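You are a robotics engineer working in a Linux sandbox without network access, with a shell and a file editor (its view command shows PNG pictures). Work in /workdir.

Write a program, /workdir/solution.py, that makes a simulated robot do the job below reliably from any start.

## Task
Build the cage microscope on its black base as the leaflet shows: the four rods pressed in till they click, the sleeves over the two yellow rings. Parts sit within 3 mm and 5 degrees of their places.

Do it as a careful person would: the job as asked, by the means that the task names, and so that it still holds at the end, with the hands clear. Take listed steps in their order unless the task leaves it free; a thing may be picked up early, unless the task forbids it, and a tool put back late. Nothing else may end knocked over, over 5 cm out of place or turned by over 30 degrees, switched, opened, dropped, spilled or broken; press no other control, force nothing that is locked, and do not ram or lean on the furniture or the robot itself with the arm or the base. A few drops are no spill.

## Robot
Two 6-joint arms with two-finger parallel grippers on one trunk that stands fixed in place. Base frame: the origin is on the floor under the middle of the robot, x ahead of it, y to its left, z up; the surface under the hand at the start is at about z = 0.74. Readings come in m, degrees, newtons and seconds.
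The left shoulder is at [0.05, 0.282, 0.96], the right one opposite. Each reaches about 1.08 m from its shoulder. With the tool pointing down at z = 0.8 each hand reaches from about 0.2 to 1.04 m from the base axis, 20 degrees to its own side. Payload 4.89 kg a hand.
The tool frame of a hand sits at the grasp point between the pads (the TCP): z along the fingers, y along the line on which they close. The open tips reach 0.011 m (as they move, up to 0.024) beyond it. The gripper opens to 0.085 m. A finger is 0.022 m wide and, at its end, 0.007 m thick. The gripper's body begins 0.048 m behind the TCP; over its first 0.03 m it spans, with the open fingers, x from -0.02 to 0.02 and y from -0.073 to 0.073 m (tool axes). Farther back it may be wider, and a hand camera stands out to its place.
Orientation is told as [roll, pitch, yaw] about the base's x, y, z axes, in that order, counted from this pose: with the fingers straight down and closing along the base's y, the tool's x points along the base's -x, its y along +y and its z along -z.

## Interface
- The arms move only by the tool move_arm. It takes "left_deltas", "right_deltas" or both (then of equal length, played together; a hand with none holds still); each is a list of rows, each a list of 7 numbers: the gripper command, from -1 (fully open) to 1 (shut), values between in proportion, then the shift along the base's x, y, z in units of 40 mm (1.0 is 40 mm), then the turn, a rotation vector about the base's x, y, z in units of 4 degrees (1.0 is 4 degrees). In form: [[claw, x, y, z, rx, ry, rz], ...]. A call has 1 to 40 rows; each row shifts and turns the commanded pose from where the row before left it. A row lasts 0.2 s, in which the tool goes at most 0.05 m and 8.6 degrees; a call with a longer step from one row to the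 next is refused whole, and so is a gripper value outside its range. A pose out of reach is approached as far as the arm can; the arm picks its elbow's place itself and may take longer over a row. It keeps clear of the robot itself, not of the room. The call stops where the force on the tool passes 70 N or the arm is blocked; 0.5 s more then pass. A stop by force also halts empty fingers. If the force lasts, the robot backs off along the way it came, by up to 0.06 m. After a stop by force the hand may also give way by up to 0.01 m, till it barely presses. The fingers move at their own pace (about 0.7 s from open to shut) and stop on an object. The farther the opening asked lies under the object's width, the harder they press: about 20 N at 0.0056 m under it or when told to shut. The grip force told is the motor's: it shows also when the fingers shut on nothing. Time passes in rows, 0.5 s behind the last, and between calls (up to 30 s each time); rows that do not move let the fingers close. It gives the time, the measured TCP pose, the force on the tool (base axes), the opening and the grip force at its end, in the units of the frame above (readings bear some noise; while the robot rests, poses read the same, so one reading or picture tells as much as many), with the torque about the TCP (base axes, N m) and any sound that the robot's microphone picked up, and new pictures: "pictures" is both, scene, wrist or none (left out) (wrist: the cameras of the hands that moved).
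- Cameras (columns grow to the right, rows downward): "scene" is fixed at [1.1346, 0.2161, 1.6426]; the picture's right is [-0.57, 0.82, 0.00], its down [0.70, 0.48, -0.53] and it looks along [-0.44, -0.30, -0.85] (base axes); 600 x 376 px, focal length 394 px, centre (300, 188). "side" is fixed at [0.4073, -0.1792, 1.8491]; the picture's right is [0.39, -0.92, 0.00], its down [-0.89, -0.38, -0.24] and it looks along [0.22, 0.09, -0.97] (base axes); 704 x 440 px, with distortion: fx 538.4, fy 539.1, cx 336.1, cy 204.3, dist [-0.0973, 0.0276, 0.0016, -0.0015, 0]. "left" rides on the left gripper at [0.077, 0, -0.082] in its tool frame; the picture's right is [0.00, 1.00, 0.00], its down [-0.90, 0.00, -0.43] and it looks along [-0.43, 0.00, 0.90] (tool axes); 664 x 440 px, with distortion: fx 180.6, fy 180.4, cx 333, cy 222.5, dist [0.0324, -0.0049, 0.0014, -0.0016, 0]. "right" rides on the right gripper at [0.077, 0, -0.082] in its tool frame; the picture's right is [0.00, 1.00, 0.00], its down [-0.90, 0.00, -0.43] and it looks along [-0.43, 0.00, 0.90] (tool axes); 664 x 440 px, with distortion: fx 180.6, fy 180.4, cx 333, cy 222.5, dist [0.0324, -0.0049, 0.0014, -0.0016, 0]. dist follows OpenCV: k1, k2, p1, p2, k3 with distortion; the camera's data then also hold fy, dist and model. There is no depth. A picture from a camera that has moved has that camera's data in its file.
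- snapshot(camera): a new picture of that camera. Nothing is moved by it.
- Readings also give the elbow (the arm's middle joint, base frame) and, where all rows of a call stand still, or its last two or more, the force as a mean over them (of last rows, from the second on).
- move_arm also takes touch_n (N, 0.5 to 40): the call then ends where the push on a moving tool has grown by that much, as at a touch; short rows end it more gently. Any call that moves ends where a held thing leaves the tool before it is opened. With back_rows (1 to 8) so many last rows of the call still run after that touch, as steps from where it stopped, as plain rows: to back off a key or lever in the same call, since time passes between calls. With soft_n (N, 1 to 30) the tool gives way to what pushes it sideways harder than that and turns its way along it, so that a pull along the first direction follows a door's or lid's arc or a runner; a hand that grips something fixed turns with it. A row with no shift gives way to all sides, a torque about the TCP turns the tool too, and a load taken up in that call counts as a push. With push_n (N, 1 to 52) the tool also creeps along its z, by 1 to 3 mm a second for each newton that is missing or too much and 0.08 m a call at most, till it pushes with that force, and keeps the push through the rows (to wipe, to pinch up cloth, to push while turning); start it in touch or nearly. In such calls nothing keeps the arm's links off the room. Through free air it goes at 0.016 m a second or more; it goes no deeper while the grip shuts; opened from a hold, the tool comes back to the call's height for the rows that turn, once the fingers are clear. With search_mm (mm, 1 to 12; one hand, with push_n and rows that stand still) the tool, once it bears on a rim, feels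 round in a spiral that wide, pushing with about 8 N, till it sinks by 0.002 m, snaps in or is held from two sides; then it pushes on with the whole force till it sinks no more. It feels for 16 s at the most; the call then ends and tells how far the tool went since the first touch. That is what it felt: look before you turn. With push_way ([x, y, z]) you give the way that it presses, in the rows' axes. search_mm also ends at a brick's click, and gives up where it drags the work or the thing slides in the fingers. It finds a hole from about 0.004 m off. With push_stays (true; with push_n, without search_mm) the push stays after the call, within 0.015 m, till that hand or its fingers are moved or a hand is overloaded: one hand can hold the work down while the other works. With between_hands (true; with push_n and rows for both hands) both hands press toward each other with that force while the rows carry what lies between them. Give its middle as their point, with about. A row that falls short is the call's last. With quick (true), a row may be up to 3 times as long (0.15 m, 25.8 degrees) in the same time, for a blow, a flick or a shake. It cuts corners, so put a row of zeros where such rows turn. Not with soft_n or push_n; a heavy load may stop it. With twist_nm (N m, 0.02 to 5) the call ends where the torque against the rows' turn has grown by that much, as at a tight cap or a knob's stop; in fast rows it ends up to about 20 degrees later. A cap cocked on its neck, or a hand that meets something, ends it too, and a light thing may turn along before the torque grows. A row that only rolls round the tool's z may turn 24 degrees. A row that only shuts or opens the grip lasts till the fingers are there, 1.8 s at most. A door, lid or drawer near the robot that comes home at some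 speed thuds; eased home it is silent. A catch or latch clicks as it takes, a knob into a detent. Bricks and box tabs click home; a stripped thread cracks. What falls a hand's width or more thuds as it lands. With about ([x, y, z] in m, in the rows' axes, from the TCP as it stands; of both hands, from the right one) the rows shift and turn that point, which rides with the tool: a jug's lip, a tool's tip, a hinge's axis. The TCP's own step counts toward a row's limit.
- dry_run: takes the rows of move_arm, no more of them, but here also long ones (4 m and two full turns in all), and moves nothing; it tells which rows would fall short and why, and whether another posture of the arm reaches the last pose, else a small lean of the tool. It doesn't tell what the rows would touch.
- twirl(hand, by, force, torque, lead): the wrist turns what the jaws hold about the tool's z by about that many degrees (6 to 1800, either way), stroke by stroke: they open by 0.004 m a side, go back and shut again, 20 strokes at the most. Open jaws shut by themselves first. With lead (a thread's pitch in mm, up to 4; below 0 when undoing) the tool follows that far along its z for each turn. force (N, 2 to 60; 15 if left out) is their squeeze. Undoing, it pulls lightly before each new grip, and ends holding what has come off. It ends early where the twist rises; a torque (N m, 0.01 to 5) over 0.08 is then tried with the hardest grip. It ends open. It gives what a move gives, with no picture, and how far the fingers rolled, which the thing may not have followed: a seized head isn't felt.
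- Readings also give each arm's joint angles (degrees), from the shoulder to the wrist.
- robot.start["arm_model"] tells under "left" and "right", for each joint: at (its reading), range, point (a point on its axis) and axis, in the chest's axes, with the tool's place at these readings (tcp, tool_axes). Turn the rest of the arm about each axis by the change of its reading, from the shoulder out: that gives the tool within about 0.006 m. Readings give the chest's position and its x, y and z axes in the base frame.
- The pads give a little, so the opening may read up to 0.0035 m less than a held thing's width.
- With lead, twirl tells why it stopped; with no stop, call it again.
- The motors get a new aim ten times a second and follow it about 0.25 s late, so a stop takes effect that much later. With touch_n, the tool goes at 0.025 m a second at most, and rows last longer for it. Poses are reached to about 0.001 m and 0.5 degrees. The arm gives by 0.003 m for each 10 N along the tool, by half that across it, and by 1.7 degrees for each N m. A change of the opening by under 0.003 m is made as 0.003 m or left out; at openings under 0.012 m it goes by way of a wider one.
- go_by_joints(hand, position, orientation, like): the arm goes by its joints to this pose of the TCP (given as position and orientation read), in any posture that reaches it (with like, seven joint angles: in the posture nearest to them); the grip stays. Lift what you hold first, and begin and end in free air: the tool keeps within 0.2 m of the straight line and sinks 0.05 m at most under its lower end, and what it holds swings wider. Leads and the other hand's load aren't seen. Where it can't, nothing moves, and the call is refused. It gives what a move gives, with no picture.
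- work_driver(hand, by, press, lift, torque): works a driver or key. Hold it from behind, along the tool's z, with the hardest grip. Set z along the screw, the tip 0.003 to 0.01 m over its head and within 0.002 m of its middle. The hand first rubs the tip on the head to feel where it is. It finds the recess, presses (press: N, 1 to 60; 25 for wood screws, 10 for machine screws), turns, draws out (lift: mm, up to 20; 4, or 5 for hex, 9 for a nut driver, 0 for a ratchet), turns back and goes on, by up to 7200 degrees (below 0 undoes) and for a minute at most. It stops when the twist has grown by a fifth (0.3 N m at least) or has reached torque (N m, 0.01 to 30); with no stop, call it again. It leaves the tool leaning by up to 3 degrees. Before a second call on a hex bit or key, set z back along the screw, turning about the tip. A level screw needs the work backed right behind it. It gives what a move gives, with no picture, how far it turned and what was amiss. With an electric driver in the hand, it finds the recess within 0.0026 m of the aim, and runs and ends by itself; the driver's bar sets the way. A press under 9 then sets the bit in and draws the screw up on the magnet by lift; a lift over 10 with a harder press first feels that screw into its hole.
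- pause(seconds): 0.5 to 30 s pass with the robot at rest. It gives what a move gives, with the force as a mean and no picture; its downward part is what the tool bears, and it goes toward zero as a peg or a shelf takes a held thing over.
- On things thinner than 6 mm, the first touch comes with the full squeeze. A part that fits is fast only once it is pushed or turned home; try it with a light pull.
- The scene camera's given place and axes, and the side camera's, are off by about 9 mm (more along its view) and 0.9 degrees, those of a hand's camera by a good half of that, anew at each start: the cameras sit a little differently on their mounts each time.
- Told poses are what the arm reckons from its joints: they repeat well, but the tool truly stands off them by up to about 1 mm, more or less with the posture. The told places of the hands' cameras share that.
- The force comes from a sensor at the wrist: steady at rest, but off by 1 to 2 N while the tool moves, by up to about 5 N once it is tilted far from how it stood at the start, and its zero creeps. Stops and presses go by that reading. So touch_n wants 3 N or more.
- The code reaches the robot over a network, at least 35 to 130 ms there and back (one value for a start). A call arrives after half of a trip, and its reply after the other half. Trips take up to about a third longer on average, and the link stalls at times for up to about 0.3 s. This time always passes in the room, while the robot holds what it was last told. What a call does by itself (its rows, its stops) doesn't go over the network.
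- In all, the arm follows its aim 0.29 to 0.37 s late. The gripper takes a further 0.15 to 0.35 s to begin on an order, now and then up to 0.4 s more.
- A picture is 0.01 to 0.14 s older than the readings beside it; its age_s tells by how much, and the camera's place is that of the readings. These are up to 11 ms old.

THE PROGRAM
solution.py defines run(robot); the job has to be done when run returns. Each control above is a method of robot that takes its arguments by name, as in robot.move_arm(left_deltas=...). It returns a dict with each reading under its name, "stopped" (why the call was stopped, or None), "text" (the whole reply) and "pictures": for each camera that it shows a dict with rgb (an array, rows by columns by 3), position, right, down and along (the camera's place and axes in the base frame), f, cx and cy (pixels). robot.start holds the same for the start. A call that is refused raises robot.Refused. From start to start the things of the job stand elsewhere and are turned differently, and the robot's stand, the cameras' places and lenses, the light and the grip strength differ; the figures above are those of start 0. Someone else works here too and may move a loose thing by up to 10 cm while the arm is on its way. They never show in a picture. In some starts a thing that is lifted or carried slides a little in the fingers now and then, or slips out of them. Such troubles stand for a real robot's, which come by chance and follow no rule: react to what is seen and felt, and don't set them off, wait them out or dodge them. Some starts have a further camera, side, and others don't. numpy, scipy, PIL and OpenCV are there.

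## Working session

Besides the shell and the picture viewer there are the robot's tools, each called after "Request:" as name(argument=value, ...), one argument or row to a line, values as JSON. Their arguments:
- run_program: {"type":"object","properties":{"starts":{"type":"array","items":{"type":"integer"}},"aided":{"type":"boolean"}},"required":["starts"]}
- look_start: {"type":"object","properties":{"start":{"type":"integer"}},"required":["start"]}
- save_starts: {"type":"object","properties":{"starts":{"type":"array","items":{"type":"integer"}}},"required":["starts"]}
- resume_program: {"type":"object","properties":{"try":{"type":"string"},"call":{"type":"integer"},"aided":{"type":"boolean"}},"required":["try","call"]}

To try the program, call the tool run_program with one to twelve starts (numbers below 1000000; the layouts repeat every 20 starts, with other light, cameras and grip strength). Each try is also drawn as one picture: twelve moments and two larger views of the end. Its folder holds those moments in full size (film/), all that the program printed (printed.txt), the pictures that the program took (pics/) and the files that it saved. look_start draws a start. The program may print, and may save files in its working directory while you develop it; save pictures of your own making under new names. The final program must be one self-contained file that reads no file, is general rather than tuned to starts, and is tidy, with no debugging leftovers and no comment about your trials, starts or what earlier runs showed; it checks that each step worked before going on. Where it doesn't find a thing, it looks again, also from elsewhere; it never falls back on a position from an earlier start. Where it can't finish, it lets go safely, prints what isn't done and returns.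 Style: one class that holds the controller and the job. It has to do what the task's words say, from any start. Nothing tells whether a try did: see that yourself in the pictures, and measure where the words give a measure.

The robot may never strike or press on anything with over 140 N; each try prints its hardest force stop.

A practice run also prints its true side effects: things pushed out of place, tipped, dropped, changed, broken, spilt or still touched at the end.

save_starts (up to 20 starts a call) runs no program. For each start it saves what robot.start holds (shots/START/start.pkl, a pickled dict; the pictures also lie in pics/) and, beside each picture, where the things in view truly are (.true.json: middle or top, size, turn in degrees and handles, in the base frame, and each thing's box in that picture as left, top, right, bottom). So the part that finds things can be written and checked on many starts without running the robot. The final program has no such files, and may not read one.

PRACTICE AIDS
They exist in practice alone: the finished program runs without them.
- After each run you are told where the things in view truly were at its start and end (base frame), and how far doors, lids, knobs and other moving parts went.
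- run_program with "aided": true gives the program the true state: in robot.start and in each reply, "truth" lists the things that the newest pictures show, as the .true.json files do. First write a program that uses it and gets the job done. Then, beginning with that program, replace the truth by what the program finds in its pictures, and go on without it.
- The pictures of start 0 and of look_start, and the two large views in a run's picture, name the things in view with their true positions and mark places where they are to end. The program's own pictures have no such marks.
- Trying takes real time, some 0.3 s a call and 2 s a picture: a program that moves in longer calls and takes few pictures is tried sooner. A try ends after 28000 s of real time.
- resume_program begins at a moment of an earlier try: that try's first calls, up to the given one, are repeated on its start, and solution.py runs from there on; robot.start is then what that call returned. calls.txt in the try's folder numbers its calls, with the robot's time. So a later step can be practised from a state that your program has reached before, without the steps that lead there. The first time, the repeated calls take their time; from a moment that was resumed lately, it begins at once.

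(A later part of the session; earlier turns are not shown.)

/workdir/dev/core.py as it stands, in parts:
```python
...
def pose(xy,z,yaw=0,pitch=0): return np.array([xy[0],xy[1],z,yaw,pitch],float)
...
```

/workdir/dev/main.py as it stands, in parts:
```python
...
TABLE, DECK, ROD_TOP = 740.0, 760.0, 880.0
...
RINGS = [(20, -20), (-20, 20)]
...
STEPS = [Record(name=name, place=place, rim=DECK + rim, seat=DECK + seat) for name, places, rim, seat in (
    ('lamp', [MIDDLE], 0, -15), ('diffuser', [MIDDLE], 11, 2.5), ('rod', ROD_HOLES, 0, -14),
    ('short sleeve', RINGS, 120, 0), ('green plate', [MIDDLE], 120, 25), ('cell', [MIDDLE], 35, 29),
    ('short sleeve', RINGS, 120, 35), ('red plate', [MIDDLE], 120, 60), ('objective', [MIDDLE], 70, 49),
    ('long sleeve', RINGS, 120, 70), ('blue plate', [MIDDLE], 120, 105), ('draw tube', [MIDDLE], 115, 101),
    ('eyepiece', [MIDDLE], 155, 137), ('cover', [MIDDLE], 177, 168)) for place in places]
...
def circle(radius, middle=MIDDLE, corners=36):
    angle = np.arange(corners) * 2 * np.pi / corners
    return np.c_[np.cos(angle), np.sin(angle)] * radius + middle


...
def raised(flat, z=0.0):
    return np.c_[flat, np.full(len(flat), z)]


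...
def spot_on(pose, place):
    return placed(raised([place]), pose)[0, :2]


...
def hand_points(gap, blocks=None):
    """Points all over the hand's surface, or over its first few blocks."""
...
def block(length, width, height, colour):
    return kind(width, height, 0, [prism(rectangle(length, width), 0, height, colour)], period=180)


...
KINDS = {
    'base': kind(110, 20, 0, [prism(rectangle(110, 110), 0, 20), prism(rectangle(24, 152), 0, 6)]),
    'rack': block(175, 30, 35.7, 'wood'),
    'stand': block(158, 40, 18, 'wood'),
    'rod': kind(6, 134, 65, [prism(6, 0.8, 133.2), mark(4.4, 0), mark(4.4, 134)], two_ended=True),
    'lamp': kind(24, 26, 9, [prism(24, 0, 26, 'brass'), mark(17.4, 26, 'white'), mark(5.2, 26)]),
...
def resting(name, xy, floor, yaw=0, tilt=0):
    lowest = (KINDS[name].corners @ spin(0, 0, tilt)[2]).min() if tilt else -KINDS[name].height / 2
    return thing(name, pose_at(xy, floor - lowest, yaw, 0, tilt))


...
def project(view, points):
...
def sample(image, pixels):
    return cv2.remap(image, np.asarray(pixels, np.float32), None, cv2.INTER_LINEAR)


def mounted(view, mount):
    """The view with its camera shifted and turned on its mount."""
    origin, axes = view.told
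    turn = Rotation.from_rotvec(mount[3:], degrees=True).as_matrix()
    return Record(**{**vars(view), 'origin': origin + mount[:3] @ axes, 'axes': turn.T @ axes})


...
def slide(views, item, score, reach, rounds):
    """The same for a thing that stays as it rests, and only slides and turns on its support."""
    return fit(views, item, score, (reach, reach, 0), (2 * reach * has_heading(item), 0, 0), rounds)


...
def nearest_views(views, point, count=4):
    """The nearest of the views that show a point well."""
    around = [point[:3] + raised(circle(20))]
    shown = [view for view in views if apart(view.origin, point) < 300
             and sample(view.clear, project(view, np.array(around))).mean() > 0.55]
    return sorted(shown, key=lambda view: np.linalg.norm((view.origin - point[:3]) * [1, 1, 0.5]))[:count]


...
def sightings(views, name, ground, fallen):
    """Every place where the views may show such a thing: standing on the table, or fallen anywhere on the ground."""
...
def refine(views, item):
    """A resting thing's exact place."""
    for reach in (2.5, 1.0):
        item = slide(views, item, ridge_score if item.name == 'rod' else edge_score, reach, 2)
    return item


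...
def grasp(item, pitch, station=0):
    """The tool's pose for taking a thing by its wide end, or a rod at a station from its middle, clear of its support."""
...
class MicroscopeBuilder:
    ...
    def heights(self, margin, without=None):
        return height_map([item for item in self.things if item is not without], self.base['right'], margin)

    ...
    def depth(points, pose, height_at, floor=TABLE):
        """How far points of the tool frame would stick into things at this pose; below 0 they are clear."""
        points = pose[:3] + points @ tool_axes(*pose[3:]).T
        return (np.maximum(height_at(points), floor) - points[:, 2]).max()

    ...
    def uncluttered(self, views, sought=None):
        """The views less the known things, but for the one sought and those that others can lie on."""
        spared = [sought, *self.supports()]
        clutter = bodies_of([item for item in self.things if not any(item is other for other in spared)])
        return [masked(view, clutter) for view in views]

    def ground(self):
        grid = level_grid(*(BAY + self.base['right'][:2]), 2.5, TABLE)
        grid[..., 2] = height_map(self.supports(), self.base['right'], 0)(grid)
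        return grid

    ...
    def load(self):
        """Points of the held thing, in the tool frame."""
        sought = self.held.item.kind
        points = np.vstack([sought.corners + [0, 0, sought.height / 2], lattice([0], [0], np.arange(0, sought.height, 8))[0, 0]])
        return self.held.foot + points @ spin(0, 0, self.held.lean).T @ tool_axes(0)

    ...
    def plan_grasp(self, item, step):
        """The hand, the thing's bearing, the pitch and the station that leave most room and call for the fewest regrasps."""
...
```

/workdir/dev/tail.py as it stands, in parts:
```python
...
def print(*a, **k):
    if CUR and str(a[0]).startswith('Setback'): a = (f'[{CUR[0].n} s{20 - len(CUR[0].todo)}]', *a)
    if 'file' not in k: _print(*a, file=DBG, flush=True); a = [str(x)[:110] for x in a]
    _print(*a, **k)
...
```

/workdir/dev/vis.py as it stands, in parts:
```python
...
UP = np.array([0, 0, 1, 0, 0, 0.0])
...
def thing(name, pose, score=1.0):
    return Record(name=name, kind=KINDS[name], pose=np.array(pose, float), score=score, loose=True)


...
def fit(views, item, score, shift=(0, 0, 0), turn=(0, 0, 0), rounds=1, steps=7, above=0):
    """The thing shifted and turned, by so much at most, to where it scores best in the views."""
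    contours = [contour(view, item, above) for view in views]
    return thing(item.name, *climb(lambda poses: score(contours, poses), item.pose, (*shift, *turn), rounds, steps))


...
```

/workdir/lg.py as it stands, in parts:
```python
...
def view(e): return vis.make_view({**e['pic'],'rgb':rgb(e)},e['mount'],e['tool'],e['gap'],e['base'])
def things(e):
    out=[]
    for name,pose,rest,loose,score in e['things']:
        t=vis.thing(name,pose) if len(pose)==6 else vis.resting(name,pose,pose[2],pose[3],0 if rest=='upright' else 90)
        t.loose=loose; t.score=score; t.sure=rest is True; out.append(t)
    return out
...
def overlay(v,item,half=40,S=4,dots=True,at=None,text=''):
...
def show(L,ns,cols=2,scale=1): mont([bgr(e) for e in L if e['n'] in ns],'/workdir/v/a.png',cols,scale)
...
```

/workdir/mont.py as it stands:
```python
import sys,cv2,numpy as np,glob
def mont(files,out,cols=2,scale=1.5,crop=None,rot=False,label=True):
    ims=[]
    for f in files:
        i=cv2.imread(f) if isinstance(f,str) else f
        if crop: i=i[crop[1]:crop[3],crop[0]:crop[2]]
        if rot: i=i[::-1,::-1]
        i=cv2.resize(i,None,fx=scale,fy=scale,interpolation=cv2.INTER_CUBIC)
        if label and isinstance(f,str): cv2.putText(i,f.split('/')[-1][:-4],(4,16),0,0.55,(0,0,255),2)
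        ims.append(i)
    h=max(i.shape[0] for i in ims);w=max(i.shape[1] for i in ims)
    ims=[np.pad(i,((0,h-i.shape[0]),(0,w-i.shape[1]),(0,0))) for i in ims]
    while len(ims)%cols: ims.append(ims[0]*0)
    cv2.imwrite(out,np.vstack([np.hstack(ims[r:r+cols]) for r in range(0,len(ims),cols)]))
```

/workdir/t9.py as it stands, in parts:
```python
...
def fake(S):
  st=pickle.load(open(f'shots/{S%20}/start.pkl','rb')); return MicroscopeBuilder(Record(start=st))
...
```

```bash
cd /workdir && export OMP_NUM_THREADS=1 OPENBLAS_NUM_THREADS=1; cat > q1.py <<'E'
from lg import *
from main import *
L=load('024_start28')
print([e['n'] for e in L if 228<e['n']<300])
e=[e for e in L if e['n']<=257][-1]
print(e['n'],e['tag'],e['tool'][0],e['base'], e['memo']['aim'])
for t in e['things']: print(t)
show(L,[244,245,246,255,256,275,276],2)
E
python3 q1.py; sed -n 250,260p runs/024_start28/calls.txt | cut -c1-250
```

```text
[236, 238, 240, 242, 244, 246, 248, 250, 252, 255, 261, 263, 265, 267, 269, 271, 275, 281, 283, 285, 287, 289, 291, 294]
255 ['pick'] [638.3 -16.1 830.9] [715.3 -20.7 760.   -0.1   0.    0. ] {'left': array([ 450.,  420., 1030.,    0.,    0.,    0.]), 'right': array([637.6, -16.2, 831.1, -30. ,   0. , -35. ])}
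('base', array([716., -20., 750.,   0.,   0.,   0.]), None, False, 1.0)
('rack', array([699.6, 280.4, 757.9,   0. ,   0. ,   0. ]), None, True, np.float64(0.8255382697163409))
('stand', array([ 692.6, -231.1,  749. ,   88.3,    0. ,    0. ]), None, True, np.float64(0.5839048898276823))
('blue plate', array([743.1, 417.9, 745. ,  -5.3,   0. ,   0. ]), None, True, np.float64(0.9498805842359002))
('red plate', array([602.3, 169.6, 745. ,  22.5,   0. ,   0. ]), None, True, np.float64(0.9425213765731915))
('draw tube', array([595.3,  67.2, 767. ,   0. ,   0. ,   0. ]), None, True, np.float64(0.9225298180061619))
('cover', array([674. ,  80.1, 746. ,   0. ,   0. ,   0. ]), None, True, np.float64(0.9132738540063755))
('long sleeve', array([813.7, 324.6, 757.5,   0. ,   0. ,   0. ]), None, True, np.float64(0.8960753722455905))
('short sleeve', array([823.6, 248.6, 752.5,   0. ,   0. ,   0. ]), None, True, np.float64(0.8953266151498307))
('short sleeve', array([546.8,  47.1, 752.5,   0. ,   0. ,   0. ]), None, True, np.float64(0.8687591266388377))
('eyepiece', array([ 537.6, -162.8,  760. ,    0. ,    0. ,    0. ]), None, True, np.float64(0.8217430887543132))
('long sleeve', array([651.9, -62.3, 757.5,   0. ,   0. ,   0. ]), None, True, np.float64(0.6105374228943595))
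('lamp', array([715.3, -20.7, 758. ,  -0.1,   0. ,   0. ]), None, False, np.float64(0.6521836628228562))
('diffuser', array([715.3, -20.7, 768. ,  -0.1,   0. ,   0. ]), None, False, 0.7)
('rod', array([734.6, -39.9, 813. ,   0. ,   0. ,   0. ]), None, False, 0.7)
('rod', array([734.6,   0.1, 813. ,   0. ,   0. ,   0. ]), None, False, 0.7)
('rod', array([694.6, -39.9, 813. ,   0. ,   0. ,   0. ]), None, False, 0.7)
('rod', array([694.6,   0.1, 813. ,   0. ,   0. ,   0. ]), None, False, 0.7)
('short sleeve', array([734.6, -39.9, 772.5,  -0.1,   0. ,   0. ]), None, False, 0.7)
('short sleeve', array([695.3,  -0.7, 772.5,  -0.1,   0. ,   0. ]), None, False, 0.7)
('green plate', array([714.6, -19.9, 790. ,  -0.1,   0. ,   0. ]), None, False, 0.7)
('objective', array([ 554.5, -235.6,  753. ,  239.3,    0. ,   79. ]), None, True, np.float64(0.2500263318825979))
250 549.3 s snapshot
251 553.3 s move_arm
252 553.4 s snapshot
253 557.4 s move_arm
254 562.6 s move_arm
255 562.7 s snapshot
256 564.2 s move_arm
257 566.0 s move_arm
258 567.6 s move_arm
259 569.3 s move_arm
260 573.0 s move_arm
```

View /workdir/v/a.png

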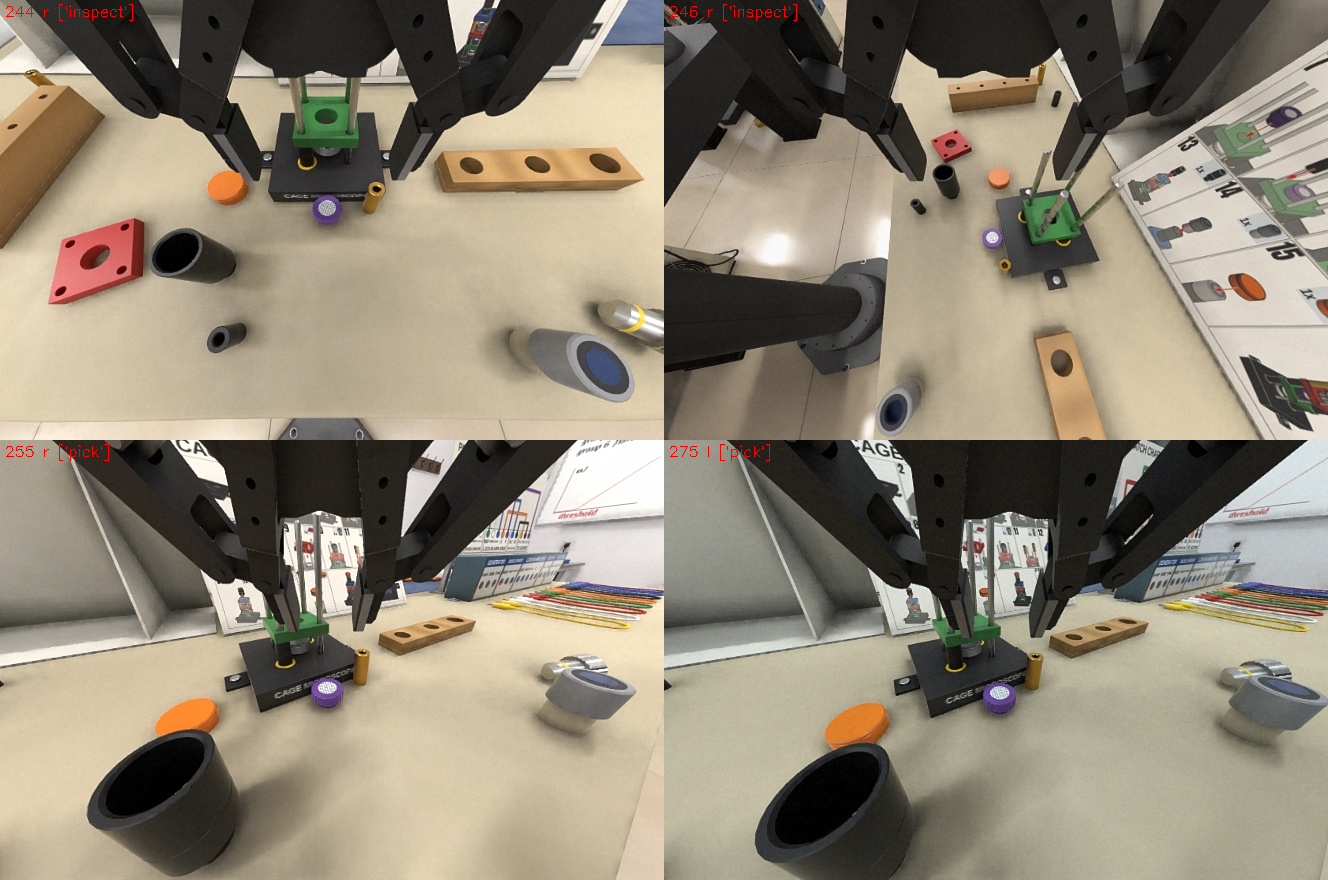

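```bash
cd /workdir && export OMP_NUM_THREADS=1 OPENBLAS_NUM_THREADS=1; cat > q1.py <<'E'
from lg import *
from t9 import fake
from main import *
import time
L=load('024_start28')
e=[e for e in L if e['n']==255][0]
x=fake(28); x.base=e['memo']['base']; x.things=things(e); c=resting('cell',(645.5,-20.8),TABLE); x.things.append(c)
print(len(hand_points(38)))
t=time.time(); h,b,p,st=x.plan_grasp(c,STEPS[9]); print(h,b.pose,p,time.time()-t)
for yaw in (-30,-15,0,15,30):
  for p in (0,-20,-35):
    b.pose[3]=yaw; g=grasp(b,p)
    print(yaw,p,[[round(x.depth(hand_points(gap),g,x.heights(m,c))) for m in (0,2,5,8)] for gap in (38,32)])
print([ (t['name'],t['centre']) for t in L[3]['truth'] or [] if 'long' in t['name']])
E
python3 q1.py; cat w6.py
```

```text
6758
right [645.5 -20.8 747.5 -30.    0.    0. ] -35 0.3808882236480713
-30 0 [[21, 21, 21, 57], [21, 21, 21, 57]]
-30 -20 [[8, 8, 10, 19], [7, 9, 9, 16]]
-30 -35 [[7, 7, 10, 15], [8, 8, 11, 16]]
-15 0 [[21, 21, 21, 23], [21, 21, 21, 23]]
-15 -20 [[4, 16, 16, 21], [5, 7, 14, 19]]
-15 -35 [[4, 13, 15, 18], [1, 5, 11, 19]]
0 0 [[21, 21, 21, 23], [21, 21, 21, 21]]
0 -20 [[-8, 15, 20, 22], [-8, 5, 15, 20]]
0 -35 [[-7, 14, 19, 22], [-6, 1, 17, 20]]
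15 0 [[21, 21, 21, 23], [21, 21, 21, 21]]
15 -20 [[4, 19, 21, 26], [5, 7, 19, 24]]
15 -35 [[4, 20, 25, 28], [1, 5, 20, 26]]
30 0 [[21, 21, 21, 23], [21, 21, 21, 23]]
30 -20 [[16, 21, 23, 26], [7, 11, 21, 24]]
30 -35 [[19, 23, 23, 28], [8, 8, 23, 26]]
[('long cage sleeve', [0.813, 0.325, 0.757]), ('long cage sleeve', [0.652, -0.062, 0.757])]
from lg import *
from vis import *
cv2.setNumThreads(1)
np.set_printoptions(precision=2)
from collections import defaultdict
D=defaultdict(list); ims=[]
def rim_scan(v,it,dz):
    top=it.pose[2]+it.kind.height/2-1.5
    out=[]
    for d in dz:
        t=thing(it.name,it.pose+d*UP); out.append(fit([v],t,edge_score,(1,1,0),above=top+d,steps=3).score)
    return np.array(out)
for run in ('019_start21','020_start26','020_start34','020_start37','020_start28'):
    prev=None
    for e in load(run):
        if e['tag'][-1:]==['check_seated']:
            T=things(e); it=T[-1]; v=masked(view(e),bodies_of([t for t in T if t.name=='rod']))
            dz=np.arange(-12,25,1.0); s=rim_scan(v,it,dz); c=fit([v],it,colour_score,(1,1,0),steps=3).score
            neg=None
            if prev is not None: neg=(rim_scan(prev,it,[0])[0],fit([prev],it,colour_score,(1,1,0),steps=3).score)
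            D[e['step'],it.name].append(f"dz{dz[s.argmax()]:.0f} {s[12]:.2f}/{s[16:].max():.2f} c{c:.2f} n{neg and np.round(neg,2)}")
            if run=='020_start26': ims.append(overlay(v,it,50,2,True,text=it.name))
            prev=v
for k,v in D.items(): print(*k,*v,sep=' | ')
mont(ims,'v/a.png',6,1.1)
```

```bash
cd /workdir && export OMP_NUM_THREADS=1 OPENBLAS_NUM_THREADS=1; cat > w7.py <<'E'
from lg import *
from vis import *
cv2.setNumThreads(1)
np.set_printoptions(precision=2)
from collections import defaultdict
D=defaultdict(list); ims=[]
def scan(v,it,dz): return np.array([fit([v],thing(it.name,it.pose+d*UP),colour_score,(1,1,0),steps=3).score for d in dz])
for run in ('023_start20','024_start27','024_start37','024_start42','024_start43','024_start45'):
    prev=None
    for e in load(run):
        if e['tag'][-1:]==['check_seated']:
            T=things(e); it=T[-1]; v=view(e); step=STEPS[e['step']]
            dz=np.arange(0,step.rim-step.seat+4,3.0); s=scan(v,it,dz)
            neg=scan(prev,it,[0])[0] if prev is not None else 0
            D[e['step'],it.name].append(f"{s[0]:.2f}/{s[2:].max():.2f} n{neg:.2f}")
            if run in('024_start42','024_start27') and it.name in('lamp','short sleeve','cell','objective'): ims.append(overlay(v,it,40,3,False,text=it.name))
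            prev=v
for k,v in D.items(): print(*k,*v,sep=' | ')
mont(ims,'v/a.png',7,0.8)
E
python3 w7.py
```

```text
0 | lamp | 0.65/0.32 n0.00 | 0.58/0.32 n0.00 | 0.54/0.36 n0.00 | 0.60/0.30 n0.00 | 0.64/0.31 n0.00 | 0.61/0.32 n0.00
1 | diffuser | 0.84/0.22 n0.00 | 0.84/0.16 n0.00 | 0.85/0.32 n0.00 | 0.81/0.19 n0.00 | 0.85/0.24 n0.00 | 0.85/0.38 n0.00
6 | short sleeve | 0.16/0.35 n0.24 | 0.22/0.51 n0.24 | 0.18/0.32 n0.18 | 0.21/0.33 n0.25 | 0.05/0.31 n0.25 | 0.15/0.32 n0.19
7 | short sleeve | 0.13/0.19 n0.07 | 0.19/0.20 n0.01 | 0.13/0.17 n-0.01 | 0.16/0.17 n0.04 | 0.17/0.18 n-0.06 | 0.13/0.22 n0.01
8 | green plate | 0.74/0.65 n0.00 | 0.76/0.52 n0.00 | 0.74/0.60 n0.00 | 0.73/0.55 n0.00 | 0.74/0.52 n0.00 | 0.73/0.52 n0.00
9 | cell | 0.82/0.56 n0.00 | 0.84/0.51 n0.00 | 0.82/0.46 n0.00 | 0.78/0.48 n0.00 | 0.87/0.51 n0.00 | 0.74/0.42 n0.00
10 | short sleeve | 0.35/0.42 n0.01 | 0.36/0.52 n0.05 | 0.34/0.41 n0.03 | 0.39/0.33 n0.04 | 0.42/0.41 n0.07 | 0.41/0.40 n0.00
11 | short sleeve | 0.62/0.49 n-0.00 | 0.66/0.49 n0.01 | 0.51/0.44 n0.08 | 0.75/0.61 n-0.01 | 0.68/0.51 n0.00 | 0.65/0.53 n0.01
12 | red plate | 0.73/0.40 n0.00 | 0.73/0.39 n0.00 | 0.72/0.42 n0.00 | 0.73/0.42 n0.00 | 0.75/0.42 n0.00 | 0.73/0.42 n0.00
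13 | objective | 0.63/0.29 n0.01 | 0.63/0.22 n0.05 | 0.63/0.31 n0.05 | 0.64/0.31 n0.05 | 0.62/0.28 n0.04 | 0.65/0.32 n0.01
14 | long sleeve | 0.34/0.29 n0.00 | 0.34/0.29 n0.00 | 0.29/0.25 n0.00 | 0.35/0.28 n0.00 | 0.35/0.26 n0.00 | 0.35/0.28 n0.00
15 | long sleeve | 0.56/0.51 n-0.00 | 0.52/0.45 n-0.00 | 0.66/0.59 n0.00 | 0.70/0.60 n-0.01 | 0.66/0.56 n-0.02 | 0.63/0.52 n-0.02
16 | blue plate | 0.92/0.49 n0.00 | 0.91/0.48 n0.00 | 0.87/0.53 n0.00 | 0.89/0.48 n0.00 | 0.91/0.49 n0.00 | 0.90/0.51 n0.00
17 | draw tube | 0.54/0.27 n-0.01 | 0.55/0.26 n0.05 | 0.48/0.18 n0.01 | 0.45/0.28 n0.07 | 0.49/0.22 n0.08 | 0.55/0.32 n0.03
18 | eyepiece | 0.81/0.56 n0.06 | 0.75/0.48 n0.10 | 0.86/0.62 n0.03 | 0.80/0.58 n0.03 | 0.75/0.56 n0.12 | 0.79/0.60 n0.06
19 | cover | 0.78/0.52 n0.00 | 0.88/0.50 n0.00 | 0.90/0.48 n0.00 | 0.93/0.53 n0.00 | 0.93/0.51 n0.00 | 0.91/0.51 n0.00
```

View /workdir/v/a.png

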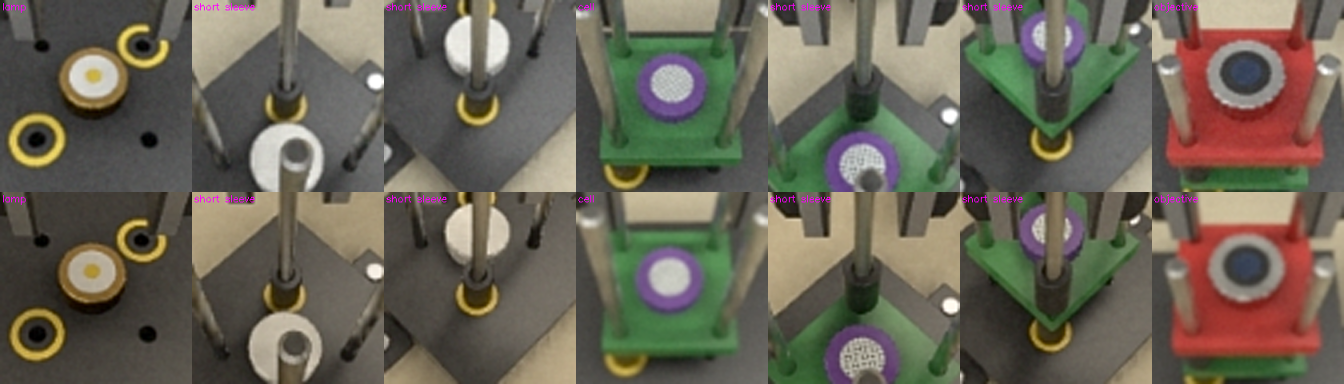

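```bash
cd /workdir && export OMP_NUM_THREADS=1 OPENBLAS_NUM_THREADS=1; cat > w8.py <<'E'
from lg import *
from main import *
cv2.setNumThreads(1)
np.set_printoptions(precision=2)
ims=[]
for run in ('023_start20','024_start27','024_start28','024_start37','024_start42','024_start43','024_start45'):
    L=load(run); out=[]
    for e in L:
        if e['tag'][-1:]==['check_seated'] and e['step'] in (1,6,7):
            v=view(e)
            out.append([round(float(np.mean(sample(v.tint,[project(v,raised(circle(8.3,spot_on(e['base'],r)),DECK))])[...,2]<-0.3)),2) for r in RINGS])
    e=[e for e in L if e['step']==1][0]
    V=[mounted(view(x),e['memo']['mount'][x['hand']]) for x in L if x['step']==0 and 'survey' in x['tag']][:8]
    from t9 import fake
    x=fake(20); x.base=e['memo']['base']; x.things=[t for t in things(e) if t.name=='base']
    S=sorted(sightings(x.uncluttered(V),'stand',x.ground(),False),key=lambda t:-t.score)
    print(run,out,[(t.pose[[0,1,3]].round(),round(t.score,2)) for t in S[:6] if t.score>0.2])
    s=[t for t in S if t.pose[1]<e['base'][1]-100][0]
    for v in nearest_views(V,s.pose,2): ims.append(overlay(v,s,75,2))
mont(ims,'v/a.png',5,0.9)
E
python3 w8.py
```

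```text
023_start20 [[0.78, 1.0], [0.22, 0.86], [0.22, 0.42]] [(array([ 742., -330.,   88.]), np.float64(0.55)), (array([ 742., -330.,   88.]), np.float64(0.55)), (array([764., 186.,   0.]), np.float64(0.34)), (array([764., 186.,   0.]), np.float64(0.34))]
024_start27 [[0.81, 1.0], [0.28, 0.89], [0.19, 0.58]] [(array([ 742., -379.,   89.]), np.float64(0.61)), (array([ 742., -379.,   89.]), np.float64(0.61)), (array([764., 136.,   0.]), np.float64(0.33))]
024_start28 [[0.69, 1.0], [0.25, 0.86], [0.19, 0.58]] [(array([ 693., -231.,   88.]), np.float64(0.58)), (array([ 693., -231.,   88.]), np.float64(0.58)), (array([710., 287.,   0.]), np.float64(0.35))]
024_start37 [[0.69, 1.0], [0.36, 0.86], [0.31, 0.64]] [(array([ 742., -231.,   88.]), np.float64(0.57)), (array([ 742., -231.,   88.]), np.float64(0.57)), (array([767., 286.,   0.]), np.float64(0.33))]
024_start42 [[0.78, 1.0], [0.28, 0.89], [0.14, 0.39]] [(array([ 592., -381.,   88.]), np.float64(0.61)), (array([ 592., -381.,   89.]), np.float64(0.61)), (array([614., 137.,  -0.]), np.float64(0.32)), (array([614., 137.,  -0.]), np.float64(0.32))]
024_start43 [[0.69, 1.0], [0.25, 0.86], [0.22, 0.61]] [(array([ 592., -320.,   91.]), np.float64(0.61)), (array([ 592., -320.,   91.]), np.float64(0.61)), (array([615., 187.,   1.]), np.float64(0.34))]
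024_start45 [[0.69, 1.0], [0.22, 0.86], [0.14, 0.56]] [(array([ 593., -331.,   87.]), np.float64(0.48)), (array([ 593., -331.,   87.]), np.float64(0.48)), (array([614., 187.,   0.]), np.float64(0.37))]
```

View /workdir/v/a.png

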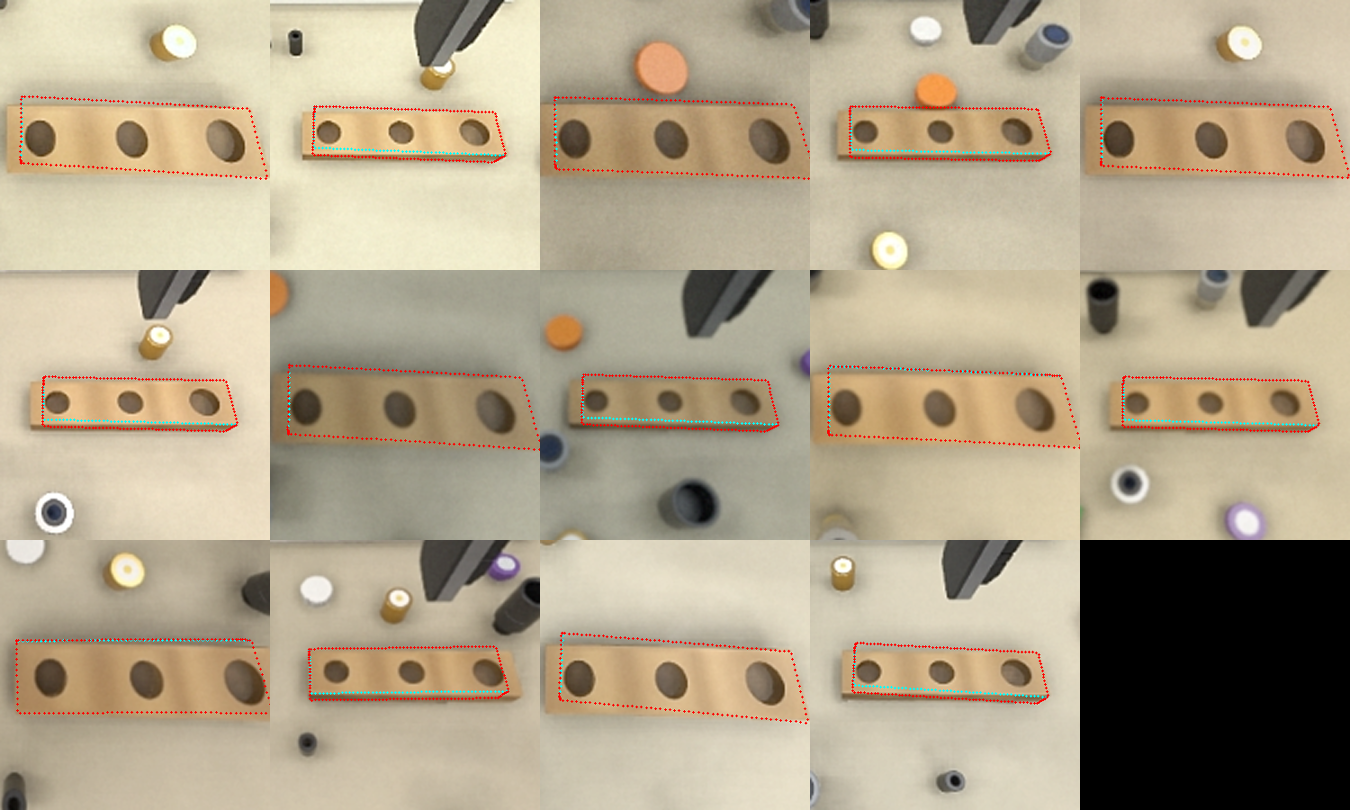

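```bash
cd /workdir && export OMP_NUM_THREADS=1 OPENBLAS_NUM_THREADS=1; cat > w9.py <<'E'
from lg import *
from main import *
import main
cv2.setNumThreads(1)
D=[]
for run in ('023_start20','024_start28','024_start42','024_start45'):
    L=load(run); e=[e for e in L if e['step']==1][0]
    V=[mounted(view(x),e['memo']['mount'][x['hand']]) for x in L if x['step']==0 and 'survey' in x['tag']][:8]
    p=e['base'][:2]+[-25,-205]
    D.append((nearest_views(V,np.r_[p,750]),p))
R=[]
for l,w,h in product((164,168,172,176),(36,38,40,42),(14,16,18,20)):
    KINDS['stand']=block(l,w,h,'wood'); s=[]
    for V,p in D:
        it=slide(V,resting('stand',p,TABLE,90),colour_score,8,3); it=refine(V,it); s.append((it.score,fit(V,it,colour_score).score,*(it.pose[:2]-p),it.pose[3]))
    R.append((np.mean(s,0)[0],l,w,h,np.mean(s,0).round(2).tolist()))
for r in sorted(R)[-5:]: print(r)
E
python3 w9.py
```

```text
(np.float64(0.16554719077584423), 164, 40, 18, [0.17, 0.88, -0.23, -2.92, 89.87])
(np.float64(0.1677374655416069), 172, 40, 16, [0.17, 0.96, 0.07, 1.06, 89.87])
(np.float64(0.17130993746625553), 168, 40, 20, [0.17, 0.94, -0.52, -1.0, 90.0])
(np.float64(0.1714352350827805), 172, 40, 18, [0.17, 0.94, -0.21, 0.6, 89.87])
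(np.float64(0.17498374953828266), 168, 40, 18, [0.17, 0.99, -0.18, -0.38, 89.87])
```

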